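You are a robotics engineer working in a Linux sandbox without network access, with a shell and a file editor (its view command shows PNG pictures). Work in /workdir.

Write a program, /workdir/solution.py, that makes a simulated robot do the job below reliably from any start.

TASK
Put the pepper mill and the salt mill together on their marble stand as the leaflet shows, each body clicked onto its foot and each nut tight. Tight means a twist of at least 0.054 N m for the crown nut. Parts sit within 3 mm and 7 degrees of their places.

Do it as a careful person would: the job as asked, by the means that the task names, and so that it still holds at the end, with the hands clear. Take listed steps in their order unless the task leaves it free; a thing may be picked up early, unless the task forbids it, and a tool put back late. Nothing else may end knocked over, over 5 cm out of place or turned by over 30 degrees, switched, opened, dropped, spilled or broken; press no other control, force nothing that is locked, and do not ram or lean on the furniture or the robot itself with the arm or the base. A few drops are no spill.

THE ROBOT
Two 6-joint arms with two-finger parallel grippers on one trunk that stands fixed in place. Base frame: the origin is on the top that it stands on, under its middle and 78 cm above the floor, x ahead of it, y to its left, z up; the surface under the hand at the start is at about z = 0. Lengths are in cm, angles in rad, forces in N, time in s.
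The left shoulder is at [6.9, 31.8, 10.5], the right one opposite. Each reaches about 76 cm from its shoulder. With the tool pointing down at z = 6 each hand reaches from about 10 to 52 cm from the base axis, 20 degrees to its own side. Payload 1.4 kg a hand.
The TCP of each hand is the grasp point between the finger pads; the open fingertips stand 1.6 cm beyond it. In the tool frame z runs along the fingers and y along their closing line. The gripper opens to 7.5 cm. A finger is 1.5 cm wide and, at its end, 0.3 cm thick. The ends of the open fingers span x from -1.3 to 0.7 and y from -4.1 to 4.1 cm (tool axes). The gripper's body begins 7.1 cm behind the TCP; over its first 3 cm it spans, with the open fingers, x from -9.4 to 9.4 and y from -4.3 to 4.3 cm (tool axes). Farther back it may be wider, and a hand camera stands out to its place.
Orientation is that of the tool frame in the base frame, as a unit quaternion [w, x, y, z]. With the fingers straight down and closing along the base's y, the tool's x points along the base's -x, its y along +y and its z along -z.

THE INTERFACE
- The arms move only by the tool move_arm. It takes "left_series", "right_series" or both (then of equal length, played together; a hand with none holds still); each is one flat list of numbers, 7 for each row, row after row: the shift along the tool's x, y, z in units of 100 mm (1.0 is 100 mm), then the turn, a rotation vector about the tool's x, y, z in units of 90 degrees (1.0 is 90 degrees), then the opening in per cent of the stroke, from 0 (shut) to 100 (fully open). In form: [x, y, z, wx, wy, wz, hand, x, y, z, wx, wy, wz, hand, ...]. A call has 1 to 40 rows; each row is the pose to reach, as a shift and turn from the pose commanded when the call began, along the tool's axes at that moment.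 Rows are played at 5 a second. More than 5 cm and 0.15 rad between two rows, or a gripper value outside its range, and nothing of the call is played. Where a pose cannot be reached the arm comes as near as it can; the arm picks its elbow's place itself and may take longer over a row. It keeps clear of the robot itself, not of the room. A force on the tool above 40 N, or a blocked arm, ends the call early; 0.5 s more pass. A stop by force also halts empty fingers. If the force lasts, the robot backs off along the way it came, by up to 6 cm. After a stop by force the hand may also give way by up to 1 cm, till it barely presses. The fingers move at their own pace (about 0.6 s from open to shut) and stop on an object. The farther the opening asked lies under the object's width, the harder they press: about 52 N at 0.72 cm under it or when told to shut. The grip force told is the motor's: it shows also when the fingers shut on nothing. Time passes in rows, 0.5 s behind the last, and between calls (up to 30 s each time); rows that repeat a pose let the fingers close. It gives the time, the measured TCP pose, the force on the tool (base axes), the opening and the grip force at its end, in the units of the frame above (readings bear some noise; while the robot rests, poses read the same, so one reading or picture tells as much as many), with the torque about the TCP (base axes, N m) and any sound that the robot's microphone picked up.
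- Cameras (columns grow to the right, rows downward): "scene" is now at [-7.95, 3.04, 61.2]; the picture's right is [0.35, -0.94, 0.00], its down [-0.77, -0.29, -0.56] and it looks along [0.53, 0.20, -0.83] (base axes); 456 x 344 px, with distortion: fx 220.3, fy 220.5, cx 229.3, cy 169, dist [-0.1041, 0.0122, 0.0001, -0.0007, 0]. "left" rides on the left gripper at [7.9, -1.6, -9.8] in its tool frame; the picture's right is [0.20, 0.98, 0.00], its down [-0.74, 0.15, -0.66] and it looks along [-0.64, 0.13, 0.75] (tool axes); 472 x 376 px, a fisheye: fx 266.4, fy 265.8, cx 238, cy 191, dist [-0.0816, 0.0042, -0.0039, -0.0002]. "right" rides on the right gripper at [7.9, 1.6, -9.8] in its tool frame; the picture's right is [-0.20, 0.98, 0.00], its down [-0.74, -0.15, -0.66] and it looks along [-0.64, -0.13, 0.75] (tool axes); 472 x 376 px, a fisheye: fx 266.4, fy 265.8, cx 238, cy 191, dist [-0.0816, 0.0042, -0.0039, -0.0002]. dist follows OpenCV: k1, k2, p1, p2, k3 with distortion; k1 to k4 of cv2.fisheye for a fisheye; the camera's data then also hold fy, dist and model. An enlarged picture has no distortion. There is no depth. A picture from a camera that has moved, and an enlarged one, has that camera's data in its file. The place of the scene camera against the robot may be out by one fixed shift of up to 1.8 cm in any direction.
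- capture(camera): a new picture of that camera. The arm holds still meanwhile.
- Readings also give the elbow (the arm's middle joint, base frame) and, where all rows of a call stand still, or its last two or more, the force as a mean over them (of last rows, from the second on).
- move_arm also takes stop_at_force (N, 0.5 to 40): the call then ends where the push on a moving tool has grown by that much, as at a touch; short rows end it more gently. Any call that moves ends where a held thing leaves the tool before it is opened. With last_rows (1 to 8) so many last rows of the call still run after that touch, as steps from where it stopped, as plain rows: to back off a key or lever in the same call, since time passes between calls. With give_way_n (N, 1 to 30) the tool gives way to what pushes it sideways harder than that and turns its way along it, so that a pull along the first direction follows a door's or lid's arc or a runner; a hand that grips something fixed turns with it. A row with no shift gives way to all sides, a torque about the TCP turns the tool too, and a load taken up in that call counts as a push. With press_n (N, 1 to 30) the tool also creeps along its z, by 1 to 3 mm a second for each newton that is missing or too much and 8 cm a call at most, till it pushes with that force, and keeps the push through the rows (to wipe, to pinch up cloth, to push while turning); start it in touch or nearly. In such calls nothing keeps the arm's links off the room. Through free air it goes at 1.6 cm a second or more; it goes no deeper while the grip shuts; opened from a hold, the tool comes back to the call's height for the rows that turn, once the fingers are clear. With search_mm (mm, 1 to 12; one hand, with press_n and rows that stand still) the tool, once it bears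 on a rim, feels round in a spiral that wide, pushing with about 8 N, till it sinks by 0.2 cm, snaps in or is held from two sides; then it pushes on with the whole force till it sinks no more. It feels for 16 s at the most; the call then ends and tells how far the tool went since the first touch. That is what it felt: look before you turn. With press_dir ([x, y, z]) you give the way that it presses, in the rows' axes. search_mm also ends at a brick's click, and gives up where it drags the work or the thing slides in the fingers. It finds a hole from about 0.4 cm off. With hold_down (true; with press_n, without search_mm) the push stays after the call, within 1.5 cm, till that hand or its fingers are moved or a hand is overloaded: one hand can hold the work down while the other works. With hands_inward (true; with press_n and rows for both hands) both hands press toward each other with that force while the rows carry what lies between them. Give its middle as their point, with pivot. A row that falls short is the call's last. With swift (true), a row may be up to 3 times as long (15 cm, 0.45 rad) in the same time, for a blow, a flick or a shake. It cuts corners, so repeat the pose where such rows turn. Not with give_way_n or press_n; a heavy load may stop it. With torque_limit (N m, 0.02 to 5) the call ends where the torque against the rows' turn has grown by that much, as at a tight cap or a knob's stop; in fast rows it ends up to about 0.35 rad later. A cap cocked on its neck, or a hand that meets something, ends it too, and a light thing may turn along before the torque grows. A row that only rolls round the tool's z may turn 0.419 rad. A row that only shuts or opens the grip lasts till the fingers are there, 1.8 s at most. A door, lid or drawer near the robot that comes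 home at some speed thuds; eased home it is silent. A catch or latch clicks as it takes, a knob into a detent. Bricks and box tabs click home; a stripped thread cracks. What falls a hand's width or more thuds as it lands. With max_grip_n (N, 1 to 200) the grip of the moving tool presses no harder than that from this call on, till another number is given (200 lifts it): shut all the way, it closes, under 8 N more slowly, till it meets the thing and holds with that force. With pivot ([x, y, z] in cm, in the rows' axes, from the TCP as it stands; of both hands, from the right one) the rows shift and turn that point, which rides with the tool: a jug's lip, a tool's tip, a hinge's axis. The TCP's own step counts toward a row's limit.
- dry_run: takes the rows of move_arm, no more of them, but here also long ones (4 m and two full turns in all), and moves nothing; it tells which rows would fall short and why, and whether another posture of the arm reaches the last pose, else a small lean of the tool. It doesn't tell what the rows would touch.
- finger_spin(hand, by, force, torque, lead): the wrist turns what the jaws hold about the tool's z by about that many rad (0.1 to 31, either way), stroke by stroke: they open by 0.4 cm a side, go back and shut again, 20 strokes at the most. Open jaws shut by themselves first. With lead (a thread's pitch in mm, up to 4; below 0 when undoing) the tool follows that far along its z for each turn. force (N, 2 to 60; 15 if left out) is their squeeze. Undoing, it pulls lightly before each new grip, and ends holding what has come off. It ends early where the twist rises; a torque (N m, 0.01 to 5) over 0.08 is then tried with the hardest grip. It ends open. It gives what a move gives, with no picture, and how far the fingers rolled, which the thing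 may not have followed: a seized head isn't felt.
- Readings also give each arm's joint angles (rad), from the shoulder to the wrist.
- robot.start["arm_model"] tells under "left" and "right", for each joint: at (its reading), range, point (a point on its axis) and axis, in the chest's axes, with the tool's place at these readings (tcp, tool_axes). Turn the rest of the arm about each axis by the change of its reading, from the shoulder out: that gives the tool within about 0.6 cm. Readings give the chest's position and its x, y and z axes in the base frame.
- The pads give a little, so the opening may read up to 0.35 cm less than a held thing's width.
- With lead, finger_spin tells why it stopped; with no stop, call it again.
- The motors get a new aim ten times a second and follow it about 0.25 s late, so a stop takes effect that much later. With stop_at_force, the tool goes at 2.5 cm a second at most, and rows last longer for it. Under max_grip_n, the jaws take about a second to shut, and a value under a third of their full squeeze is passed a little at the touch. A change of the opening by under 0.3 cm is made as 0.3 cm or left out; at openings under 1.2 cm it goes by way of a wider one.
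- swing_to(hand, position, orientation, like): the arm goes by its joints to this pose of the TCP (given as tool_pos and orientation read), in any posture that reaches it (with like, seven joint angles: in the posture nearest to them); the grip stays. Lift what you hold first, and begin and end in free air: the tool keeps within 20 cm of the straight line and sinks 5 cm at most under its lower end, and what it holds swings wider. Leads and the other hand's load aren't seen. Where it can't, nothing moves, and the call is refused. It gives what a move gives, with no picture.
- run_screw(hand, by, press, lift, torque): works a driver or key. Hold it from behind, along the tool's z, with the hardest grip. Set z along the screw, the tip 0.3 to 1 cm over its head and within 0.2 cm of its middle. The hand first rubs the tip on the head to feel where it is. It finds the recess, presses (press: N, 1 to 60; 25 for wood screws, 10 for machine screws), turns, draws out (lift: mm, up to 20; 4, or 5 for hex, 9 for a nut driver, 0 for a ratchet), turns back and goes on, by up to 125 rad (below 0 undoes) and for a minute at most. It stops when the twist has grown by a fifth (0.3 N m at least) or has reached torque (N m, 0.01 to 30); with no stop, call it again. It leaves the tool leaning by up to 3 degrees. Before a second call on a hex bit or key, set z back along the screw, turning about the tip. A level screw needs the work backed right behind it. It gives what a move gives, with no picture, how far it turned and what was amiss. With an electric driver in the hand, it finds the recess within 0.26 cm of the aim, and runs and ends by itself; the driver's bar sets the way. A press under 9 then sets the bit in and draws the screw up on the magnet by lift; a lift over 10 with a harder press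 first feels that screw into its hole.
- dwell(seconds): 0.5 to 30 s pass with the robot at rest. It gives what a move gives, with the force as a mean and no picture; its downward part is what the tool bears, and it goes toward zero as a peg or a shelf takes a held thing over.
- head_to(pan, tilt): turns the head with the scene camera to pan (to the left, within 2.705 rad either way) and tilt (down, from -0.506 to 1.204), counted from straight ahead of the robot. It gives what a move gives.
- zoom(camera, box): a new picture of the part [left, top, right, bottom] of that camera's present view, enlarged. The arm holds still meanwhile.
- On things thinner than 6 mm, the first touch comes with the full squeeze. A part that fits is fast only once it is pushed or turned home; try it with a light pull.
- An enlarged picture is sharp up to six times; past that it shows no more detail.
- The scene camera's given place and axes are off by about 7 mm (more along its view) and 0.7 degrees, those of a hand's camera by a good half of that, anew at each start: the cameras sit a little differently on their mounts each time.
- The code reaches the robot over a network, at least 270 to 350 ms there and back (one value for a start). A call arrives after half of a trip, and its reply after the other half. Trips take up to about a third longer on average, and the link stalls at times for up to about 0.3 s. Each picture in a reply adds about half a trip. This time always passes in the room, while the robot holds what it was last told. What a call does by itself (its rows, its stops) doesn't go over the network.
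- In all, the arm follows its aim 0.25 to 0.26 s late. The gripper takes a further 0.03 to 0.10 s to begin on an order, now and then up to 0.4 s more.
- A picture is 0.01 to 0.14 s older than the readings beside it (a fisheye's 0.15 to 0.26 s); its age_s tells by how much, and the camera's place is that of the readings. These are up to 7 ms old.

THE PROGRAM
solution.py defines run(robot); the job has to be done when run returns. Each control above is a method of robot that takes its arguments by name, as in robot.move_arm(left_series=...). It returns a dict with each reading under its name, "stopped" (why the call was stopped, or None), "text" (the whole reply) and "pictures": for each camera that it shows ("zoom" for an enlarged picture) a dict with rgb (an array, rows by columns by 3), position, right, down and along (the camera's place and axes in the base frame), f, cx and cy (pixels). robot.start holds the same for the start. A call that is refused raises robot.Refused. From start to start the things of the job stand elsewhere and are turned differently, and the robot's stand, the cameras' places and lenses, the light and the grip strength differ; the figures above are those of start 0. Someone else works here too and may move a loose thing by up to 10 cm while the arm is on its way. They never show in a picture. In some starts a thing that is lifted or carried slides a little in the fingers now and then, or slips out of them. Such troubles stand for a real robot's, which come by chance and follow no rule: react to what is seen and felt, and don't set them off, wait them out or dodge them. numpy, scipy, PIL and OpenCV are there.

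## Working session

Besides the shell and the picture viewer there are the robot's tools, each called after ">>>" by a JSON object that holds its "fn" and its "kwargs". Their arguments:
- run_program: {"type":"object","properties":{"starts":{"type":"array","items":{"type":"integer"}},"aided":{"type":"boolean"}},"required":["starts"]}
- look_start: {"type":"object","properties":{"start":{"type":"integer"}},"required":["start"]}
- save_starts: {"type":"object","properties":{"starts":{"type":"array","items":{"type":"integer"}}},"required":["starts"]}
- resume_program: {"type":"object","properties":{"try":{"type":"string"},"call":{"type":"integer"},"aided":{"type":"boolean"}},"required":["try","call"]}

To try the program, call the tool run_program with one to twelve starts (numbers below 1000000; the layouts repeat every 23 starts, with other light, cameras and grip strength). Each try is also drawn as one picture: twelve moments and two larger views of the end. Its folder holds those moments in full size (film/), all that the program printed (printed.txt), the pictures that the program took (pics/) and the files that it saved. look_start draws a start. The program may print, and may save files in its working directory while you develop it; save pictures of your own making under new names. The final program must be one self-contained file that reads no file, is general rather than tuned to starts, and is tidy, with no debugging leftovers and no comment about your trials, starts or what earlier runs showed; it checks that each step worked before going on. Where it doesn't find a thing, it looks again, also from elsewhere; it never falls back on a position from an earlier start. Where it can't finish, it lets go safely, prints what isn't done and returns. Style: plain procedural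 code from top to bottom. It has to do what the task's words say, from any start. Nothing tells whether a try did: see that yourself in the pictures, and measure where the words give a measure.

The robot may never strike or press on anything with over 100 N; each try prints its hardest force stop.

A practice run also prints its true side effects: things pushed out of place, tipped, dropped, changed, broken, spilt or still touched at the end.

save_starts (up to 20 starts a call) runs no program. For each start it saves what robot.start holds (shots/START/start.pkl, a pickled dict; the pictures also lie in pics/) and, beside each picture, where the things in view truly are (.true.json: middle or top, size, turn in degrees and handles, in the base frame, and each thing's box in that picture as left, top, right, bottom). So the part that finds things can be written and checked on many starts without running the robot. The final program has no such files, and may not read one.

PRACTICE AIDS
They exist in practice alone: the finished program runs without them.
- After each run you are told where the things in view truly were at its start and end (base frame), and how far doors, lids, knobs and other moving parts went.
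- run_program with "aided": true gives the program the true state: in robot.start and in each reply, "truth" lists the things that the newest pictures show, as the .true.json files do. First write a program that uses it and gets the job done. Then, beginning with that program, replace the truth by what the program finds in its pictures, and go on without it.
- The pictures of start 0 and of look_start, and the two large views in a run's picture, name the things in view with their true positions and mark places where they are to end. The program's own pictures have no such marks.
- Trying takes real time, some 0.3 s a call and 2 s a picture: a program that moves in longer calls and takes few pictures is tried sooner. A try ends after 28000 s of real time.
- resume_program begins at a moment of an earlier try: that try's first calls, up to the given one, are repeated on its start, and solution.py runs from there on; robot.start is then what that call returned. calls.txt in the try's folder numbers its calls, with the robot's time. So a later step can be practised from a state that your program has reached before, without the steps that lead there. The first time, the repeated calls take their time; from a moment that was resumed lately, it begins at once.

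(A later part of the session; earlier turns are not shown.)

```bash
cd /workdir; grep -n "install salt shaft" -A 200 runs/024_start46/trace.txt | cut -c1-260 | grep -v "^.*trim" | head -130
```

```text
45:[120 250s] #### install salt shaft
46-[122 257s] sight shaft d [-0.21 -0.15  0.02] z 0.04 s 0.92 off [ 3.12 -1.94 -2.32] | E[-0.08 -0.05  0.04] y-90 t0 L-1.9
47-[124 260s] sight shaft d [ 0.09 -0.14  0.03] z 0.07 s 0.95 off [ 0.29 -0.07  0.16] | E[ 0.06 -0.18  0.07] y-90 t0 L-1.9
49-[127 270s] == picked the salt shaft 0.51 heading -28
50-[127 270s] fit heading -28
51-[130 272s] watch shaft d [ 0.04 -0.12 -0.14] L 4.15 off [-0.25 -0.14] lean [ 1.4 -0.6] tip  s 0.87 0.5 [0.9, 0.9] | E[ 0.22 -0.11 -0.25] y-90 t0 L4.4
52-[133 276s] watch shaft d [-0.17  0.07  0.11] L 0.98 off [-0.45 -0.  ] lean [ 1.1 -0.8] tip  s 0.95 0.62 [0.8, 0.9] | E[ 0.09 -0.1  -0.02] y-90 t0 L1.0
54-[136 281s] watch shaft d [-0.05  0.07  0.03] L 1.12 off [-0.02  0.08] lean [ 0.3 -0.8] tip  s 0.93 0.61 [0.8, 0.9] | E[ 0.12 -0.12  0.02] y-90 t1 L1.1
56-[139 285s] watch shaft d [-0.    0.05  0.  ] L 1.18 off [0.15 0.01] lean [ 0.1 -0.6] tip  s 0.92 0.6 [0.8, 0.9] | E[ 0.06 -0.06 -0.02] y-90 t1 L1.2
57-[140 290s] dip 2.18 1.99
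58-[142 290s] watch shaft d [0.03 0.01 0.09] L -0.74 off [-0.13  0.03] lean [ 3.1 -0.6] tip  s 0.88 0.57 [0.8, 0.9] | E[ 0.05 -0.04  0.05] y-90 t2 L-0.8
59-[146 294s] watch shaft d [-0.07  0.03  0.02] L -0.78 off [-0.07  0.03] lean [ 0.9 -0.6] tip  s 0.92 0.57 [0.8, 0.9] | E[ 0.04 -0.04  0.02] y-90 t0 L-0.8
60-[146 294s] #### install pepper ring
61-[149 307s] sight ring d [ 0.1  -0.03  0.1 ] z 0.1 s 0.94 off [ 0.17  0.01 -2.28] | E[-0.03  0.17  0.1 ] y-90 t0 L-2.0
62-[151 310s] sight ring d [ 0.25 -0.2   0.02] z 0.12 s 0.87 off [ 0.11 -0.21 -0.01] | E[ 0.22 -0.03  0.12] y-90 t0 L-2.0
64-[154 318s] == picked the pepper ring 3.1 heading 116
65-[154 318s] fit heading -22
66-[157 327s] watch ring d [ 0.48 -0.1  -0.11] L 14.39 off [ 0.22 -0.06] lean [0.5 0.6] tip [ 0.27 -0.19] s 0.94 0.74 [0.9, 0.9] | E[ 0.23 -0.25 -0.21] y133 t1 L14.6
67-[160 334s] watch ring d [-0.28  0.1   0.13] L 2.93 off [-0.44  0.23] lean [ 1.  -0.2] tip  s 0.91 0.5 [0.8, 0.9] | E[ 0.18 -0.08 -0.07] y133 t0 L3.0
69-[164 342s] watch ring d [-0.04  0.   -0.02] L 3.22 off [ 0.08 -0.04] lean [-0.4  0.7] tip  s 0.84 0.59 [0.8, 0.9] | E[ 0.18 -0.03 -0.08] y133 t1 L3.2
70-[165 348s] dip 2.22 1.93
71-[167 348s] watch ring d [-0.05  0.01 -0.02] L 1.23 off [-0.1  -0.09] lean [3.4 1.5] tip  s 0.88 0.58 [0.7, 0.6] | E[ 0.18 -0.06 -0.07] y133 t3 L1.2
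72-[171 353s] watch ring d [-0.04 -0.06 -0.09] L 0.31 off [-0.04 -0.06] lean [ 1.4 -0.5] tip  s 0.78 0.54 [0.7, 0.7] | E[-0.01 -0.07 -0.09] y133 t0 L0.4
73-[171 353s] #### install salt ring
74-[173 361s] sight ring d [ 0.03 -0.01  0.02] z 0.02 s 0.96 off [ 0.06 -0.03 -1.97] | E[-0.03  0.09  0.02] y-90 t0 L-2.0
75-[175 364s] sight ring d [ 0.04 -0.1  -0.04] z -0.01 s 0.88 off [ 0.08 -0.07  0.13] | E[ 0.01 -0.   -0.01] y-90 t0 L-2.0
76-[177 369s] == picked the salt ring 3.1 heading -87
77-[177 369s] fit heading -29
78-[180 374s] watch ring d [ 0.31 -0.19 -0.24] L 14.28 off [-0.03 -0.03] lean [-0.2 -0.9] tip [ 0.1  -0.23] s 0.79 0.67 [0.8, 0.9] | E[ 0.17 -0.25 -0.32] y-32 t1 L14.5
79-[183 381s] watch ring d [-0.37  0.1   0.25] L 3.08 off [-0.49  0.05] lean [1.7 0.2] tip  s 0.92 0.61 [0.8, 0.9] | E[-0.05 -0.05 -0.02] y-33 t1 L3.1
81-[186 385s] watch ring d [-0.02  0.07 -0.03] L 3.35 off [0.1  0.07] lean [0.6 0.2] tip  s 0.94 0.7 [0.8, 0.9] | E[ 0.01 -0.02 -0.05] y-33 t1 L3.4
83-[191 395s] watch ring d [-0.05  0.01 -0.  ] L 2.4 off [-0.08  0.07] lean [0.4 0.1] tip  s 0.94 0.76 [0.8, 0.8] | E[-0.07 -0.03  0.  ] y-32 t0 L2.4
85-[194 400s] watch ring d [ 0.03  0.02 -0.01] L 2.48 off [0.08 0.05] lean [0.2 0.2] tip  s 0.93 0.76 [0.8, 0.9] | E[-0.02 -0.04 -0.02] y-32 t0 L2.5
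86-[195 404s] dip 1.48 1.44
87-[197 404s] watch ring d [-0.08 -0.04  0.02] L 1.03 off [-0.13  0.06] lean [ 2.1 -0.9] tip  s 0.81 0.66 [0.7, 1.0] | E[-0.08 -0.06 -0.08] y-32 t2 L1.0
88-[201 409s] watch ring d [-0.08  0.05  0.03] L 0.43 off [-0.08  0.05] lean [-0.  -0.1] tip  s 0.88 0.67 [0.7, 0.8] | E[-0.08 -0.05  0.03] y-32 t0 L0.4
89-[201 409s] #### install pepper spring
90-[203 418s] sight spring d [ 0.1  -0.06  0.06] z 0.06 s 0.81 off [ 0.34 -0.14 -2.31] | E[-0.04  0.05  0.06] y-90 t0 L-2.0
91-[205 421s] sight spring d [ 0.13 -0.06 -0.02] z 0.04 s 0.74 off [ 0.29 -0.06  0.09] | E[ 0.09 -0.01  0.04] y-90 t0 L-2.0
93-[208 429s] == picked the pepper spring 1.13 heading 40
94-[208 429s] fit heading -22
95-[213 435s] watch spring d [ 0.49  0.03 -0.17] L 14.68 off [0.41 0.13] lean [ 8.6 -3.8] tip [ 0.44 -0.12] s 0.92 0.23 [0.9, 0.8] | E[ 0.62 -0.16 -0.24] y-151 t0 L14.9
97-[217 445s] watch spring d [-0.14 -0.13  0.1 ] L 13.96 off [ 0.1  -0.21] lean [ 3.2 -0.6] tip [ 0.33 -0.2 ] s 0.68 0.24 [0.8, 0.9] | E[ 0.68 -0.23 -0.04] y-151 t9 L13.9
99-[221 453s] watch spring d [-0.08  0.04 -0.3 ] L 13.71 off [ 0.06 -0.24] lean [ 1.3 -0.4] tip [ 0.32 -0.2 ] s 0.58 0.26 [0.8, 0.9] | E[ 0.6  -0.25 -0.29] y-151 t11 L13.9
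100-[222 458s] dip 1.31 1.14
101-[224 458s] watch spring d [ 0.16  0.01 -0.01] L 12.52 off [ 0.51 -0.12] lean [-12.5   7.1] tip [ 0.37 -0.17] s 0.65 0.28 [0.8, 0.9] | E[ 0.31 -0.15 -0.42] y-151 t10 L12.7
102-[227 462s] watch spring d [-0.09  0.03 -0.09] L 14.12 off [ 0.63 -0.03] lean [ 0.4 -0.2] tip [ 0.39 -0.15] s 0.78 0.22 [0.9, 0.8] | E[ 0.43 -0.03 -0.48] y-151 t5 L14.5
104-[230 468s] watch spring d [ 0.19 -0.17  0.27] L 14.31 off [ 0.45 -0.37] lean [ 1.3 -0.3] tip [ 0.23 -0.26] s 0.63 0.22 [0.9, 0.8] | E[ 0.29 -0.17 -0.29] y-151 t5 L14.6
106-[233 474s] watch spring d [ 0.12  0.04 -0.1 ] L 14.11 off [ 0.15 -0.26] lean [ 2.9 -0.8] tip [ 0.32 -0.2 ] s 0.56 0.21 [0.9, 0.8] | E[ 0.42 -0.18 -0.39] y-151 t6 L14.4
108-[238 485s] watch spring d [-0.02  0.04 -0.04] L 13.78 off [ 0.22 -0.19] lean [ 1.7 -1.2] tip [ 0.28 -0.23] s 0.57 0.21 [0.8, 0.9] | E[ 0.46 -0.12 -0.42] y-152 t4 L14.1
109-[239 489s] dip 1.38 1.11
110-[241 489s] watch spring d [-0.09 -0.04  0.14] L 12.76 off [ 0.43 -0.15] lean [ 4.6 -1. ] tip [ 0.32 -0.2 ] s 0.6 0.2 [0.8, 0.8] | E[ 0.34 -0.17 -0.34] y-152 t5 L13.0
111-[244 495s] watch spring d [0.11 0.02 0.07] L 3.48 off [ 0.14 -0.01] lean [ 8.6 -3.9] tip  s 0.78 0.21 [0.7, 0.7] | E[ 0.55 -0.   -0.14] y-138 t5 L3.6
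112-[248 502s] watch spring d [ 0.09 -0.03 -0.21] L 1.69 off [ 0.09 -0.03] lean [ 0.7 -0.1] tip  s 0.78 0.34 [0.6, 0.4] | E[ 0.21 -0.03 -0.21] y-139 t0 L1.9
113-[248 502s] #### install salt spring
114-[250 510s] sight spring d [ 0.07 -0.03  0.11] z 0.11 s 0.81 off [ 0.18  0.02 -2.34] | E[-0.01  0.18  0.11] y-90 t0 L-2.0
115-[252 512s] sight spring d [ 0.12 -0.17 -0.04] z 0.07 s 0.77 off [0.16 0.04 0.01] | E[0.11 0.02 0.07] y-90 t0 L-2.0
117-[256 524s] == picked the salt spring 1.16 heading 46
118-[256 524s] fit heading -29
119-[259 531s] watch spring d [ 0.38 -0.12 -0.05] L 14.66 off [ 0.44 -0.16] lean [ 7.6 -4.2] tip [ 0.26 -0.18] s 0.76 0.22 [0.8, 0.9] | E[ 0.53 -0.26 -0.16] y170 t1 L14.8
121-[264 542s] watch spring d [-0.18 -0.15  0.05] L 13.88 off [-0.08 -0.3 ] lean [ 0.4 -0.4] tip [ 0.19 -0.22] s 0.56 0.18 [0.8, 0.9] | E[ 0.43 -0.21 -0.02] y171 t8 L13.8
122-[265 547s] dip 1.48 1.49
123-[269 547s] watch spring d [ 0.41  0.05 -0.1 ] L 12.24 off [ 0.71 -0.33] lean [ 3.8 -0.2] tip [ 0.4  -0.18] s 0.68 0.24 [0.8, 0.9] | E[ 0.8  -0.23 -0.17] y171 t6 L12.3
124-[272 556s] watch spring d [-0.53  0.04  0.28] L 5.71 off [ 0.78 -0.7 ] lean [-4.9  1.3] tip  s 0.6 0.11 [0.8, 0.6] | E[ 0.67 -0.26  0.  ] y172 t6 L5.6
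125-[272 556s] PRINT the salt spring is not round the rod; trying again
126-[276 569s] fit heading -29
127-[279 574s] watch spring d [0.1  0.64 0.17] L 14.92 off [0.12 0.73] lean [ 0.6 -0.3] tip [ 1.1  -0.43] s 0.58 0.15 [0.8, 0.4] | E[0.63 0.43 0.22] y175 t10 L14.6
129-[283 582s] watch spring d [-0.    0.26 -0.07] L 13.7 off [ 1.01 -0.07] lean [ 0.8 -0.3] tip [ 0.86 -0.53] s 0.61 0.17 [0.8, 0.4] | E[0.63 0.73 0.2 ] y176 t9 L13.4
131-[288 588s] watch spring d [ 0.09 -0.03 -0.33] L 13.37 off [ 0.86 -0.47] lean [16.4 -7.5] tip [ 0.72 -0.3 ] s 0.67 0.16 [0.8, 0.4] | E[ 1.06  0.55 -0.2 ] y175 t9 L13.4
133-[293 604s] watch spring d [-0.17 -0.45 -0.11] L 13.84 off [ 0.41 -0.66] lean [ 0.1 -0.5] tip [ 1.47 -0.57] s 0.59 0.14 [0.7, 0.5] | E[ 0.92  0.13 -0.06] y175 t8 L13.8
135-[298 616s] watch spring d [-0.22 -0.1  -0.58] L 13.04 off [ 1.13 -0.72] lean [ 0.1 -0.3] tip [ 1.07 -0.43] s 0.66 0.2 [0.8, 0.4] | E[ 0.74 -0.02 -0.66] y175 t8 L13.6
137-[302 624s] watch spring d [-0.16 -0.15  0.18] L 13.85 off [ 0.75 -0.69] lean [ 0.7 -0.2] tip [ 0.91 -0.51] s 0.7 0.2 [0.8, 0.4] | E[ 0.57 -0.08 -0.45] y175 t8 L14.2
138-[303 629s] dip 1.45 1.34
139-[305 629s] watch spring d [-0.05  0.15  0.47] L 12.93 off [ 1.06 -0.6 ] lean [3.3 0.1] tip [ 0.11 -0.83] s 0.8 0.24 [0.8, 0.4] | E[ 0.55 -0.09  0.03] y175 t6 L12.8
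140-[308 633s] watch spring d [-0.22 -0.12 -0.33] L 13.84 off [ 0.72 -0.75] lean [-0.1  0. ] tip [ 0.59 -0.64] s 0.68 0.22 [0.8, 0.4] | E[ 0.22 -0.24 -0.26] y176 t8 L14.0
142-[311 640s] watch spring d [0.51 0.18 0.07] L 13.56 off [ 1.02 -0.45] lean [-6.7  3.3] tip [ 0.08 -0.82] s 0.72 0.19 [0.8, 0.4] | E[ 0.55  0.04 -0.25] y176 t7 L13.7
144-[315 648s] watch spring d [0.12 0.13 0.03] L 14.02 off [-0.04 -0.63] lean [ 1.  -0.5] tip [ 0.21 -0.8 ] s 0.67 0.17 [0.8, 0.5] | E[ 0.69  0.16 -0.18] y175 t1 L14.2
146-[320 654s] watch spring d [0.17 0.83 0.12] L 14.21 off [0.17 0.04] lean [ 0.8 -0. ] tip [ 0.46 -0.13] s 0.69 0.18 [0.8, 0.4] | E[ 0.89  1.04 -0.09] y175 t0 L14.3
147-[321 663s] dip 1.81 1.81
148-[325 663s] watch spring d [0. 0. 0.] L 12.35 off [0.7  0.03] lean [ 4.3 -0.1] tip [ 0.51 -0.09] s 0.32 0.11 [0.8, 0.4] | E[ 0.9   1.03 -0.15] y175 t4 L12.5
149-[325 663s] PRINT the salt spring or its mill is not seen where it should be; trying again
150-[329 678s] fit heading -29
151-[334 684s] watch spring d [ 0.22  0.73 -0.04] L 14.64 off [0.16 0.72] lean [ 7.5 -4.1] tip [ 0.76 -0.27] s 0.78 0.18 [0.8, 0.4] | E[0.44 0.53 0.02] y175 t0 L14.6
153-[341 698s] watch spring d [ 0.7  -0.09  0.11] L 13.97 off [ 1.21 -0.34] lean [0.4 0.4] tip [ 0.65 -0.31] s 0.62 0.19 [0.8, 0.4] | E[1.22 0.48 0.17] y175 t8 L13.7
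155-[348 712s] watch spring d [0. 0. 0.] L 13.99 off [ 0.44 -0.36] lean [ 0.  -0.1] tip [ 1.21 -0.4 ] s 0.37 0.17 [0.8, 0.4] | E[1.24 0.54 0.19] y175 t8 L13.7
156-[348 712s] PRINT the salt spring or its mill is not seen where it should be; trying again
157-[371 756s] survey 14 pbody[ 4.1 21.2] sbody[  4.1 -15. ] shead[-4.5 29.2] phead[ 3.9 29.2] sspring[-11.4  23.1] pnut[-16.1  23.8] snut[-16.2  18.2]
158-[373 772s] sight spring d [ 0.15 -0.18  0.07] z 0.07 s 0.81 off [ 0.25 -0.19 -2.3 ] | E[0.07 0.03 0.07] y-111 t0 L-2.0
159-[375 774s] sight spring d [ 0.05  0.04 -0.01] z 0.06 s 0.72 off [0.13 0.05 0.1 ] | E[0.12 0.07 0.06] y-111 t0 L-2.0
160-[377 780s] == picked the salt spring 1.13 heading 22
161-[377 780s] fit heading -29
162-[380 786s] watch spring d [ 0.16  0.54 -0.03] L 14.89 off [0.15 0.6 ] lean [ 0.6 -0.7] tip [ 0.91 -0.51] s 0.61 0.17 [0.8, 0.4] | E[ 0.26  0.39 -0.11] y-164 t1 L15.0
164-[384 794s] watch spring d [-0.08  0.59  0.15] L 13.94 off [0.76 0.09] lean [ 1.2 -0.1] tip [ 0.69 -0.31] s 0.7 0.22 [0.8, 0.4] | E[0.09 1.   0.14] y-164 t1 L13.8
166-[388 804s] watch spring d [-0.1  -0.09 -0.15] L 13.75 off [ 0.41 -0.31] lean [1.8 1.2] tip [ 0.91 -0.49] s 0.6 0.22 [0.8, 0.4] | E[ 0.06  1.03 -0.05] y-165 t2 L13.8
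168-[392 813s] watch spring d [ 0.11 -0.01  0.13] L 14.06 off [ 0.86 -0.4 ] lean [1.3 1.2] tip [ 0.73 -0.3 ] s 0.67 0.17 [0.8, 0.4] | E[0.19 1.04 0.06] y-165 t2 L14.0
170-[395 820s] watch spring d [-0.01 -0.02  0.16] L 14.07 off [ 0.56 -0.28] lean [1.9 1. ] tip [ 1.04 -0.43] s 0.63 0.21 [0.8, 0.4] | E[0.1  1.05 0.17] y-165 t2 L13.8
172-[398 826s] watch spring d [-0.21  0.1   0.19] L 14.41 off [ 0.61 -0.29] lean [1.5 1.6] tip [ 1.08 -0.42] s 0.62 0.18 [0.8, 0.4] | E[-0.05  1.15  0.41] y-165 t2 L14.0
173-[399 832s] dip 2.01 1.77
174-[401 832s] watch spring d [-0.08 -0.18  0.  ] L 12.62 off [ 0.99 -0.54] lean [4.8 1.4] tip [ 1.13 -0.84] s 0.59 0.2 [0.8, 0.5] | E[-0.19  0.9   0.51] y-165 t4 L12.1
175-[406 838s] watch spring d [0. 0. 0.] L 3.49 off [-0.12  0.09] lean [ 0.2 -0.3] tip  s 0.5 0.24 [0.6, 0.6] | E[-0.12  0.78  0.39] y-165 t1 L3.0
176-[406 838s] PRINT the salt spring or its mill is not seen where it should be; trying again
177-[410 856s] fit heading -29
178-[413 862s] watch spring d [ 0.12  0.7  -0.32] L 14.42 off [0.12 0.7 ] lean [ 0.8 -0.4] tip [ 0.44 -0.43] s 0.67 0.19 [0.8, 0.4] | E[ 0.23  0.6  -0.38] y-164 t1 L14.8
180-[418 874s] watch spring d [0.11 0.42 0.19] L 13.9 off [0.39 0.01] lean [ 1.4 -0.2] tip [ 1.01 -0.47] s 0.66 0.19 [0.8, 0.4] | E[ 0.43  1.11 -0.1 ] y-164 t1 L14.0
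182-[422 882s] watch spring d [0.   0.04 0.01] L 13.77 off [ 0.87 -0.31] lean [ 0.5 -0.2] tip [ 1.01 -0.46] s 0.66 0.19 [0.8, 0.4] | E[ 0.39  1.09 -0.13] y-164 t3 L13.9
183-[423 886s] dip 1.37 1.23
184-[425 886s] watch spring d [-0.21 -0.07  0.08] L 12.6 off [ 1.02 -0.43] lean [ 2.9 -0.1] tip [ 0.97 -0.5 ] s 0.63 0.2 [0.8, 0.4] | E[ 0.19  1.07 -0.  ] y-164 t1 L12.6
185-[428 893s] watch spring d [ 0.01 -0.86 -0.03] L 3.34 off [-0.06 -0.9 ] lean [ 0.2 -0.4] tip  s 0.67 0.21 [0.6, 0.6] | E[ 0.15  0.29 -0.06] y-165 t3 L3.4
186-[428 893s] PRINT the salt spring is not round the rod; trying again
187-[432 907s] fit heading -29
188-[435 913s] watch spring d [ 0.98  0.15 -0.08] L 14.9 off [1.01 0.12] lean [-22.9  12.5] tip [ 0.97 -0.46] s 0.66 0.18 [0.8, 0.4] | E[ 0.54  0.33 -0.26] y-165 t3 L14.9
189-[435 913s] PRINT a pose is out of reach; trying again
190-[435 913s] PRINT Stopped: the salt spring could not be fitted. Not done: salt spring, pepper body, salt body, pepper head, salt head, pepper nut, salt nut
191-[435 913s] PRINT The hand could not be drawn back: a pose is out of reach.
192-[435 913s] real 2156 cpu 208
```

```bash
cd /workdir; for s in 39 42 44 48 49 50 51 52 54; do echo "== $s"; grep -E "stroke|#### install . *nut|install pepper nut|install salt nut" runs/024_start$s/trace.txt | awk '/stroke/{printf "%s/%s/%s/%s ", $4,$5,$6,$11} /install/{printf "\n"}'; echo; done | cut -c1-700
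```

```text
== 39

1/0/0.362/0.04] 2/0/0.38/0.06] 3/1/0.521/0.07] 4/0/0.453/0.01] 5/1/0.533/0.03] 6/0/0.465/0.07] 7/0/0.515/-0.01] 8/0/0.557/0.04] 9/0/0.516/0.07] 10/0/0.516/0.07] 11/0/0.199/0.06] 12/0/0.499/0.03] 13/0/0.51/0.06] 14/0/0.528/0.04] 15/0/0.479/0.06] 16/0/0.53/0.08] 17/0/0.5/0.06] 18/0/0.48/0.04] 19/0/0.53/0.06] 20/1/0.0/-0.01] 21/2/0.59/0.13] 
1/0/0.484/0.08] 2/0/0.253/0.06] 3/0/0.523/0.07] 4/0/0.483/0.05] 5/0/0.503/0.08] 6/0/0.486/0.02] 7/0/0.468/0.07] 8/0/0.515/0.03] 9/0/0.516/0.06] 10/0/0.506/0.06] 11/0/0.472/0.05] 12/0/0.492/0.05] 13/0/0.51/0.05] 14/0/0.522/0.08] 15/0/0.491/0.04] 16/0/0.474/0.02] 17/0/0.246/0.03] 18/0/0.494/0.08] 19/1/0.664/0.23] 20/2/0.585/0.21] 
== 42

1/0/0.435/0.09] 2/0/0.475/0.05] 3/0/0.455/0.02] 4/0/0.475/0.07] 5/0/0.455/0.06] 6/0/0.44/0.05] 7/0/0.47/0.03] 8/0/0.49/0.05] 9/0/0.468/0.08] 10/0/0.529/0.05] 11/0/0.493/0.07] 12/1/0.284/0.12] 13/0/0.464/0.07] 14/0/0.495/0.03] 15/0/0.494/0.06] 16/0/0.495/0.06] 17/0/0.474/0.04] 18/0/0.494/0.06] 19/0/0.465/0.06] 20/1/0.614/0.15] 21/2/0.592/0.15] 
1/0/0.468/0.03] 2/0/0.448/0.05] 3/0/0.477/0.06] 4/0/0.477/0.08] 5/0/0.478/0.06] 6/0/0.499/0.04] 7/0/0.479/0.04] 8/0/0.499/0.05] 9/0/0.27/0.06] 10/0/0.499/0.08] 11/0/0.527/0.07] 12/0/0.486/0.08] 13/0/0.509/0.05] 14/0/0.506/0.07] 15/0/0.509/0.05] 16/0/0.504/0.05] 17/0/0.256/0.05] 18/0/0.524/0.1] 19/1/0.664/0.15] 20/2/0.625/0.15] 
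== 44

1/0/0.527/0.07] 2/0/0.557/0.1] 3/0/0.606/0.04] 4/0/0.596/0.06] 5/0/0.556/0.05] 6/0/0.411/0.06] 7/0/0.571/0.02] 8/0/0.511/0.06] 9/0/0.442/0.01] 10/0/0.582/0.04] 11/0/0.556/0.02] 12/0/0.574/0.05] 13/0/0.416/0.09] 14/0/0.604/0.05] 15/0/0.625/0.03] 16/0/0.583/0.06] 17/0/0.413/0.07] 18/0/0.604/0.04] 19/1/0.654/0.13] 20/0/0.413/0.11] 21/1/0.692/0.11] 22/2/0.64/0.14] 
1/0/0.586/0.07] 2/0/0.607/0.05] 3/0/0.437/0.07] 4/0/0.538/0.04] 5/0/0.627/0.02] 6/0/0.589/0.04] 7/0/0.59/0.04] 8/0/0.609/0.07] 9/0/0.618/0.04] 10/0/0.588/0.07] 11/0/0.631/0.05] 12/0/0.429/0.05] 13/0/0.631/0.03] 14/0/0.36/0.03] 15/0/0.349/0.04] 16/0/0.486/0.05] 17/0/0.628/0.05] 18/0/0.487/0.05] 19/1/0.727/0.14] 20/2/0.486/0.12] 
== 48

1/0/0.495/0.08] 2/0/0.215/0.05] 3/0/0.335/0.05] 4/1/0.476/0.05] 5/0/0.235/0.07] 6/1/0.493/0.07] 7/0/0.425/0.09] 8/0/0.493/0.07] 9/0/0.423/0.07] 10/0/0.464/0.05] 11/0/0.48/0.02] 12/0/0.501/0.05] 13/0/0.481/0.07] 14/0/0.46/0.04] 15/0/0.44/0.06] 16/0/0.337/0.07] 17/0/0.52/0.07] 18/0/0.499/0.08] 19/0/0.517/0.05] 20/1/0.567/0.12] 21/2/0.572/0.11] 
1/0/0.397/0.06] 2/0/0.447/0.07] 3/0/0.466/0.09] 4/0/0.467/0.04] 5/0/0.449/0.06] 6/0/0.477/0.05] 7/0/0.236/0.08] 8/0/0.456/0.01] 9/0/0.457/0.04] 10/0/0.476/0.04] 11/0/0.498/0.06] 12/0/0.51/0.05] 13/0/0.499/0.04] 14/0/0.508/0.08] 15/0/0.378/0.04] 16/0/0.438/0.06] 17/0/0.346/0.05] 18/0/0.487/0.01] 19/1/0.589/0.16] 20/2/0.347/0.12] 
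== 49

1/0/0.441/0.07] 2/0/0.48/0.06] 3/1/0.02/-0.02] 4/0/0.496/0.06] 5/0/0.514/0.01] 6/0/0.489/0.08] 7/0/0.348/0.03] 8/0/0.489/0.08] 9/0/0.488/0.07] 10/1/0.07/-0.03] 11/0/0.449/0.08] 12/0/0.52/0.06] 13/0/0.451/0.04] 14/0/0.239/0.07] 15/0/0.5/0.1] 16/0/0.52/0.07] 17/0/0.459/0.05] 18/1/0.0/-0.01] 19/0/0.327/0.05] 20/0/0.507/0.06] 21/0/0.489/0.04] 22/0/0.531/0.08] 23/0/0.51/0.04] 24/0/0.55/0.07] 25/0/0.49/0.06] 26/0/0.502/0.05] 27/1/0.593/0.1] 28/2/0.574/0.15] 
1/0/0.553/0.04] 2/0/0.503/0.07] 3/0/0.542/0.07] 4/0/0.542/0.09] 5/0/0.483/0.06] 6/0/0.488/0.04] 7/0/0.507/0.04] 8/0/0.488/0.05] 9/0/0.508/0.03] 10/0/0.488/0.05] 11/0/0.471/0.03] 12/0/0.512/0.08] 13/0/0.511/0.05] 14/0/0.473/0.08] 15/0/0.511/0.07] 16/1/0.001/-0.02] 17/0/0.487/0.06] 18/0/0.497/0.03] 19/0/0.257/0.06] 20/0/0.489/0.03] 21/0/0.527/0.08] 22/0/0.437/0.07] 23/0/0.436/0.08] 24/1/0.567/0.09] 25/2/0.438/0.19] 
== 50

1/0/0.478/0.09] 2/0/0.498/0.03] 3/0/0.339/0.08] 4/0/0.468/0.09] 5/0/0.48/0.06] 6/0/0.484/0.06] 7/0/0.484/0.05] 8/0/0.323/0.03] 9/0/0.285/0.06] 10/0/0.463/0.06] 11/0/0.436/0.08] 12/0/0.225/0.03] 13/0/0.476/0.04] 14/0/0.455/0.06] 15/0/0.294/0.09] 16/0/0.438/0.04] 17/0/0.498/0.08] 18/0/0.288/0.03] 19/0/0.479/0.05] 20/1/0.568/0.1] 21/0/0.379/0.11] 22/1/0.54/0.11] 23/2/0.519/0.12] 
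1/0/0.512/0.03] 2/0/0.492/0.05] 3/0/0.494/0.06] 4/0/0.493/0.06] 5/0/0.461/0.03] 6/0/0.524/0.08] 7/0/0.474/0.04] 8/0/0.545/0.08] 9/0/0.545/0.08] 10/0/0.513/0.08] 11/0/0.515/0.05] 12/0/0.535/0.05] 13/0/0.515/0.07] 14/0/0.516/0.03] 15/0/0.535/0.06] 16/0/0.345/0.04] 17/0/0.535/0.04] 18/0/0.576/0.07] 19/1/0.256/0.13] 20/2/0.645/0.15] 
== 51

1/0/0.499/0.06] 2/0/0.449/0.1] 3/0/0.347/0.02] 4/0/0.49/0.07] 5/0/0.469/0.07] 6/0/0.477/0.04] 7/0/0.478/0.03] 8/0/0.487/0.04] 9/0/0.507/0.07] 10/0/0.506/0.04] 11/0/0.501/0.07] 12/0/0.47/0.05] 13/0/0.471/0.07] 14/0/0.501/0.05] 15/0/0.471/0.06] 16/0/0.468/0.07] 17/0/0.499/0.09] 18/0/0.469/0.06] 19/0/0.499/0.06] 20/0/0.139/0.03] 21/0/0.366/0.07] 22/0/0.467/0.11] 23/0/0.486/0.07] 24/0/0.506/0.05] 25/1/0.605/0.2] 26/2/0.623/0.18] 
1/0/0.314/0.06] 2/0/0.314/0.07] 3/1/0.514/0.07] 4/0/0.315/0.09] 5/1/0.475/0.06] 6/0/0.446/0.08] 7/0/0.476/0.07] 8/0/0.456/0.1] 9/1/0.526/0.07] 10/0/0.477/0.03] 11/0/0.533/0.06] 12/0/0.543/0.07] 13/0/0.514/0.08] 14/0/0.532/0.06] 15/0/0.472/0.06] 16/0/0.507/0.04] 17/0/0.527/0.07] 18/0/0.526/0.08] 19/0/0.507/0.04] 20/0/0.487/0.06] 21/0/0.481/0.06] 22/0/0.489/0.03] 23/0/0.491/0.03] 24/1/0.411/0.13] 25/2/0.6/0.14] 
== 52

1/0/0.308/0.01] 2/1/0.51/0.05] 3/0/0.439/0.01] 4/0/0.489/0.05] 5/0/0.489/0.06] 6/0/0.522/0.04] 7/0/0.492/0.05] 8/0/0.302/0.07] 9/0/0.323/0.07] 10/0/0.472/0.08] 11/0/0.487/0.02] 12/0/0.497/0.04] 13/0/0.468/0.02] 14/0/0.468/0.06] 15/0/0.468/0.03] 16/0/0.229/0.05] 17/0/0.491/0.05] 18/0/0.298/0.04] 19/0/0.351/0.08] 20/1/0.58/0.05] 21/2/0.548/0.12] 
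1/0/0.306/0.03] 2/0/0.446/0.07] 3/0/0.446/0.07] 4/0/0.486/0.05] 5/0/0.487/0.04] 6/0/0.499/0.01] 7/0/0.508/0.06] 8/0/0.498/0.03] 9/0/0.499/0.02] 10/0/0.499/0.07] 11/0/0.293/0.06] 12/0/0.491/0.02] 13/0/0.52/0.07] 14/0/0.293/0.03] 15/0/0.503/0.03] 16/0/0.494/0.02] 17/0/0.522/0.05] 18/0/0.503/0.04] 19/0/0.504/0.07] 20/1/0.594/0.16] 21/2/0.608/0.17] 
== 54

1/0/0.533/0.07] 2/0/0.393/0.06] 3/0/0.504/0.04] 4/0/0.304/0.07] 5/0/0.554/0.04] 6/0/0.582/0.05] 7/0/0.543/0.04] 8/0/0.543/0.06] 9/0/0.424/0.07] 10/0/0.562/0.09] 11/0/0.554/0.11] 12/0/0.557/0.1] 13/0/0.556/0.06] 14/0/0.556/0.06] 15/0/0.316/0.05] 16/0/0.609/0.04] 17/0/0.549/0.06] 18/0/0.539/0.04] 19/1/0.657/0.19] 20/2/0.29/0.2] 
1/0/0.564/0.09] 2/0/0.304/0.04] 3/0/0.375/0.05] 4/1/0.536/0.02] 5/0/0.465/0.06] 6/0/0.565/0.03] 7/0/0.538/0.1] 8/0/0.547/0.07] 9/0/0.547/0.02] 10/0/0.584/0.08] 11/0/0.553/0.05] 12/0/0.583/0.08] 13/0/0.412/0.08] 14/0/0.563/0.06] 15/0/0.563/0.03] 16/0/0.596/0.06] 17/0/0.596/0.04] 18/0/0.575/0.08] 19/0/0.554/0.02] 20/1/0.626/0.18] 21/2/0.657/0.17] 
```

```bash
cd /workdir/dev; cat see.py | head -40; OMP_NUM_THREADS=1 python3 see.py 6 3 024_start46:213 024_start46:217 024_start46:224 024_start46:259 024_start46:264 024_start46:269 024_start46:272 024_start46:279 024_start46:413 2>&1 | tail
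```

```text
"""see.py COLS RADIUS RUN:N,N.. : logged fits -> dev/a.png (radius 0 = whole picture; trailing r = raw; h/s = only hand/scene)"""
from lib import *
import os
ims=[];rad=float(sys.argv[2]);size=int(os.environ.get('SZ',400))
for a in sys.argv[3:]:
    run,ns=a.split(':');V=views(run if 'start' in run else '022_start'+run)
    for n in ns.split(','):
        k=int(n.rstrip('rhs'));v=[v for v in V if v.n==k][-1]
        if v.fn=='look':
            ims.append(draw(wake(v.cams[0]),[],[],f'{run} {n}',size));continue
        vars(S).update(pickle.loads(v.post));part=S.parts[v.key]
        items=[part]+(visible_stack(part)+[S.stand] if v.fn=='watch' else [])
        for j,c in enumerate(v.cams):
            if ('h' in n and j==1) or ('s' in n and j==0): continue
            ims.append(draw(wake(c),items,things(part),f'{run} {n} {part.kind} {getattr(part,"support",0):.2f}',size,(on_axis(part,min(1.5,height(part.kind)/2)),rad) if rad else None,'r' not in n))
montage(ims,int(sys.argv[1]))
```

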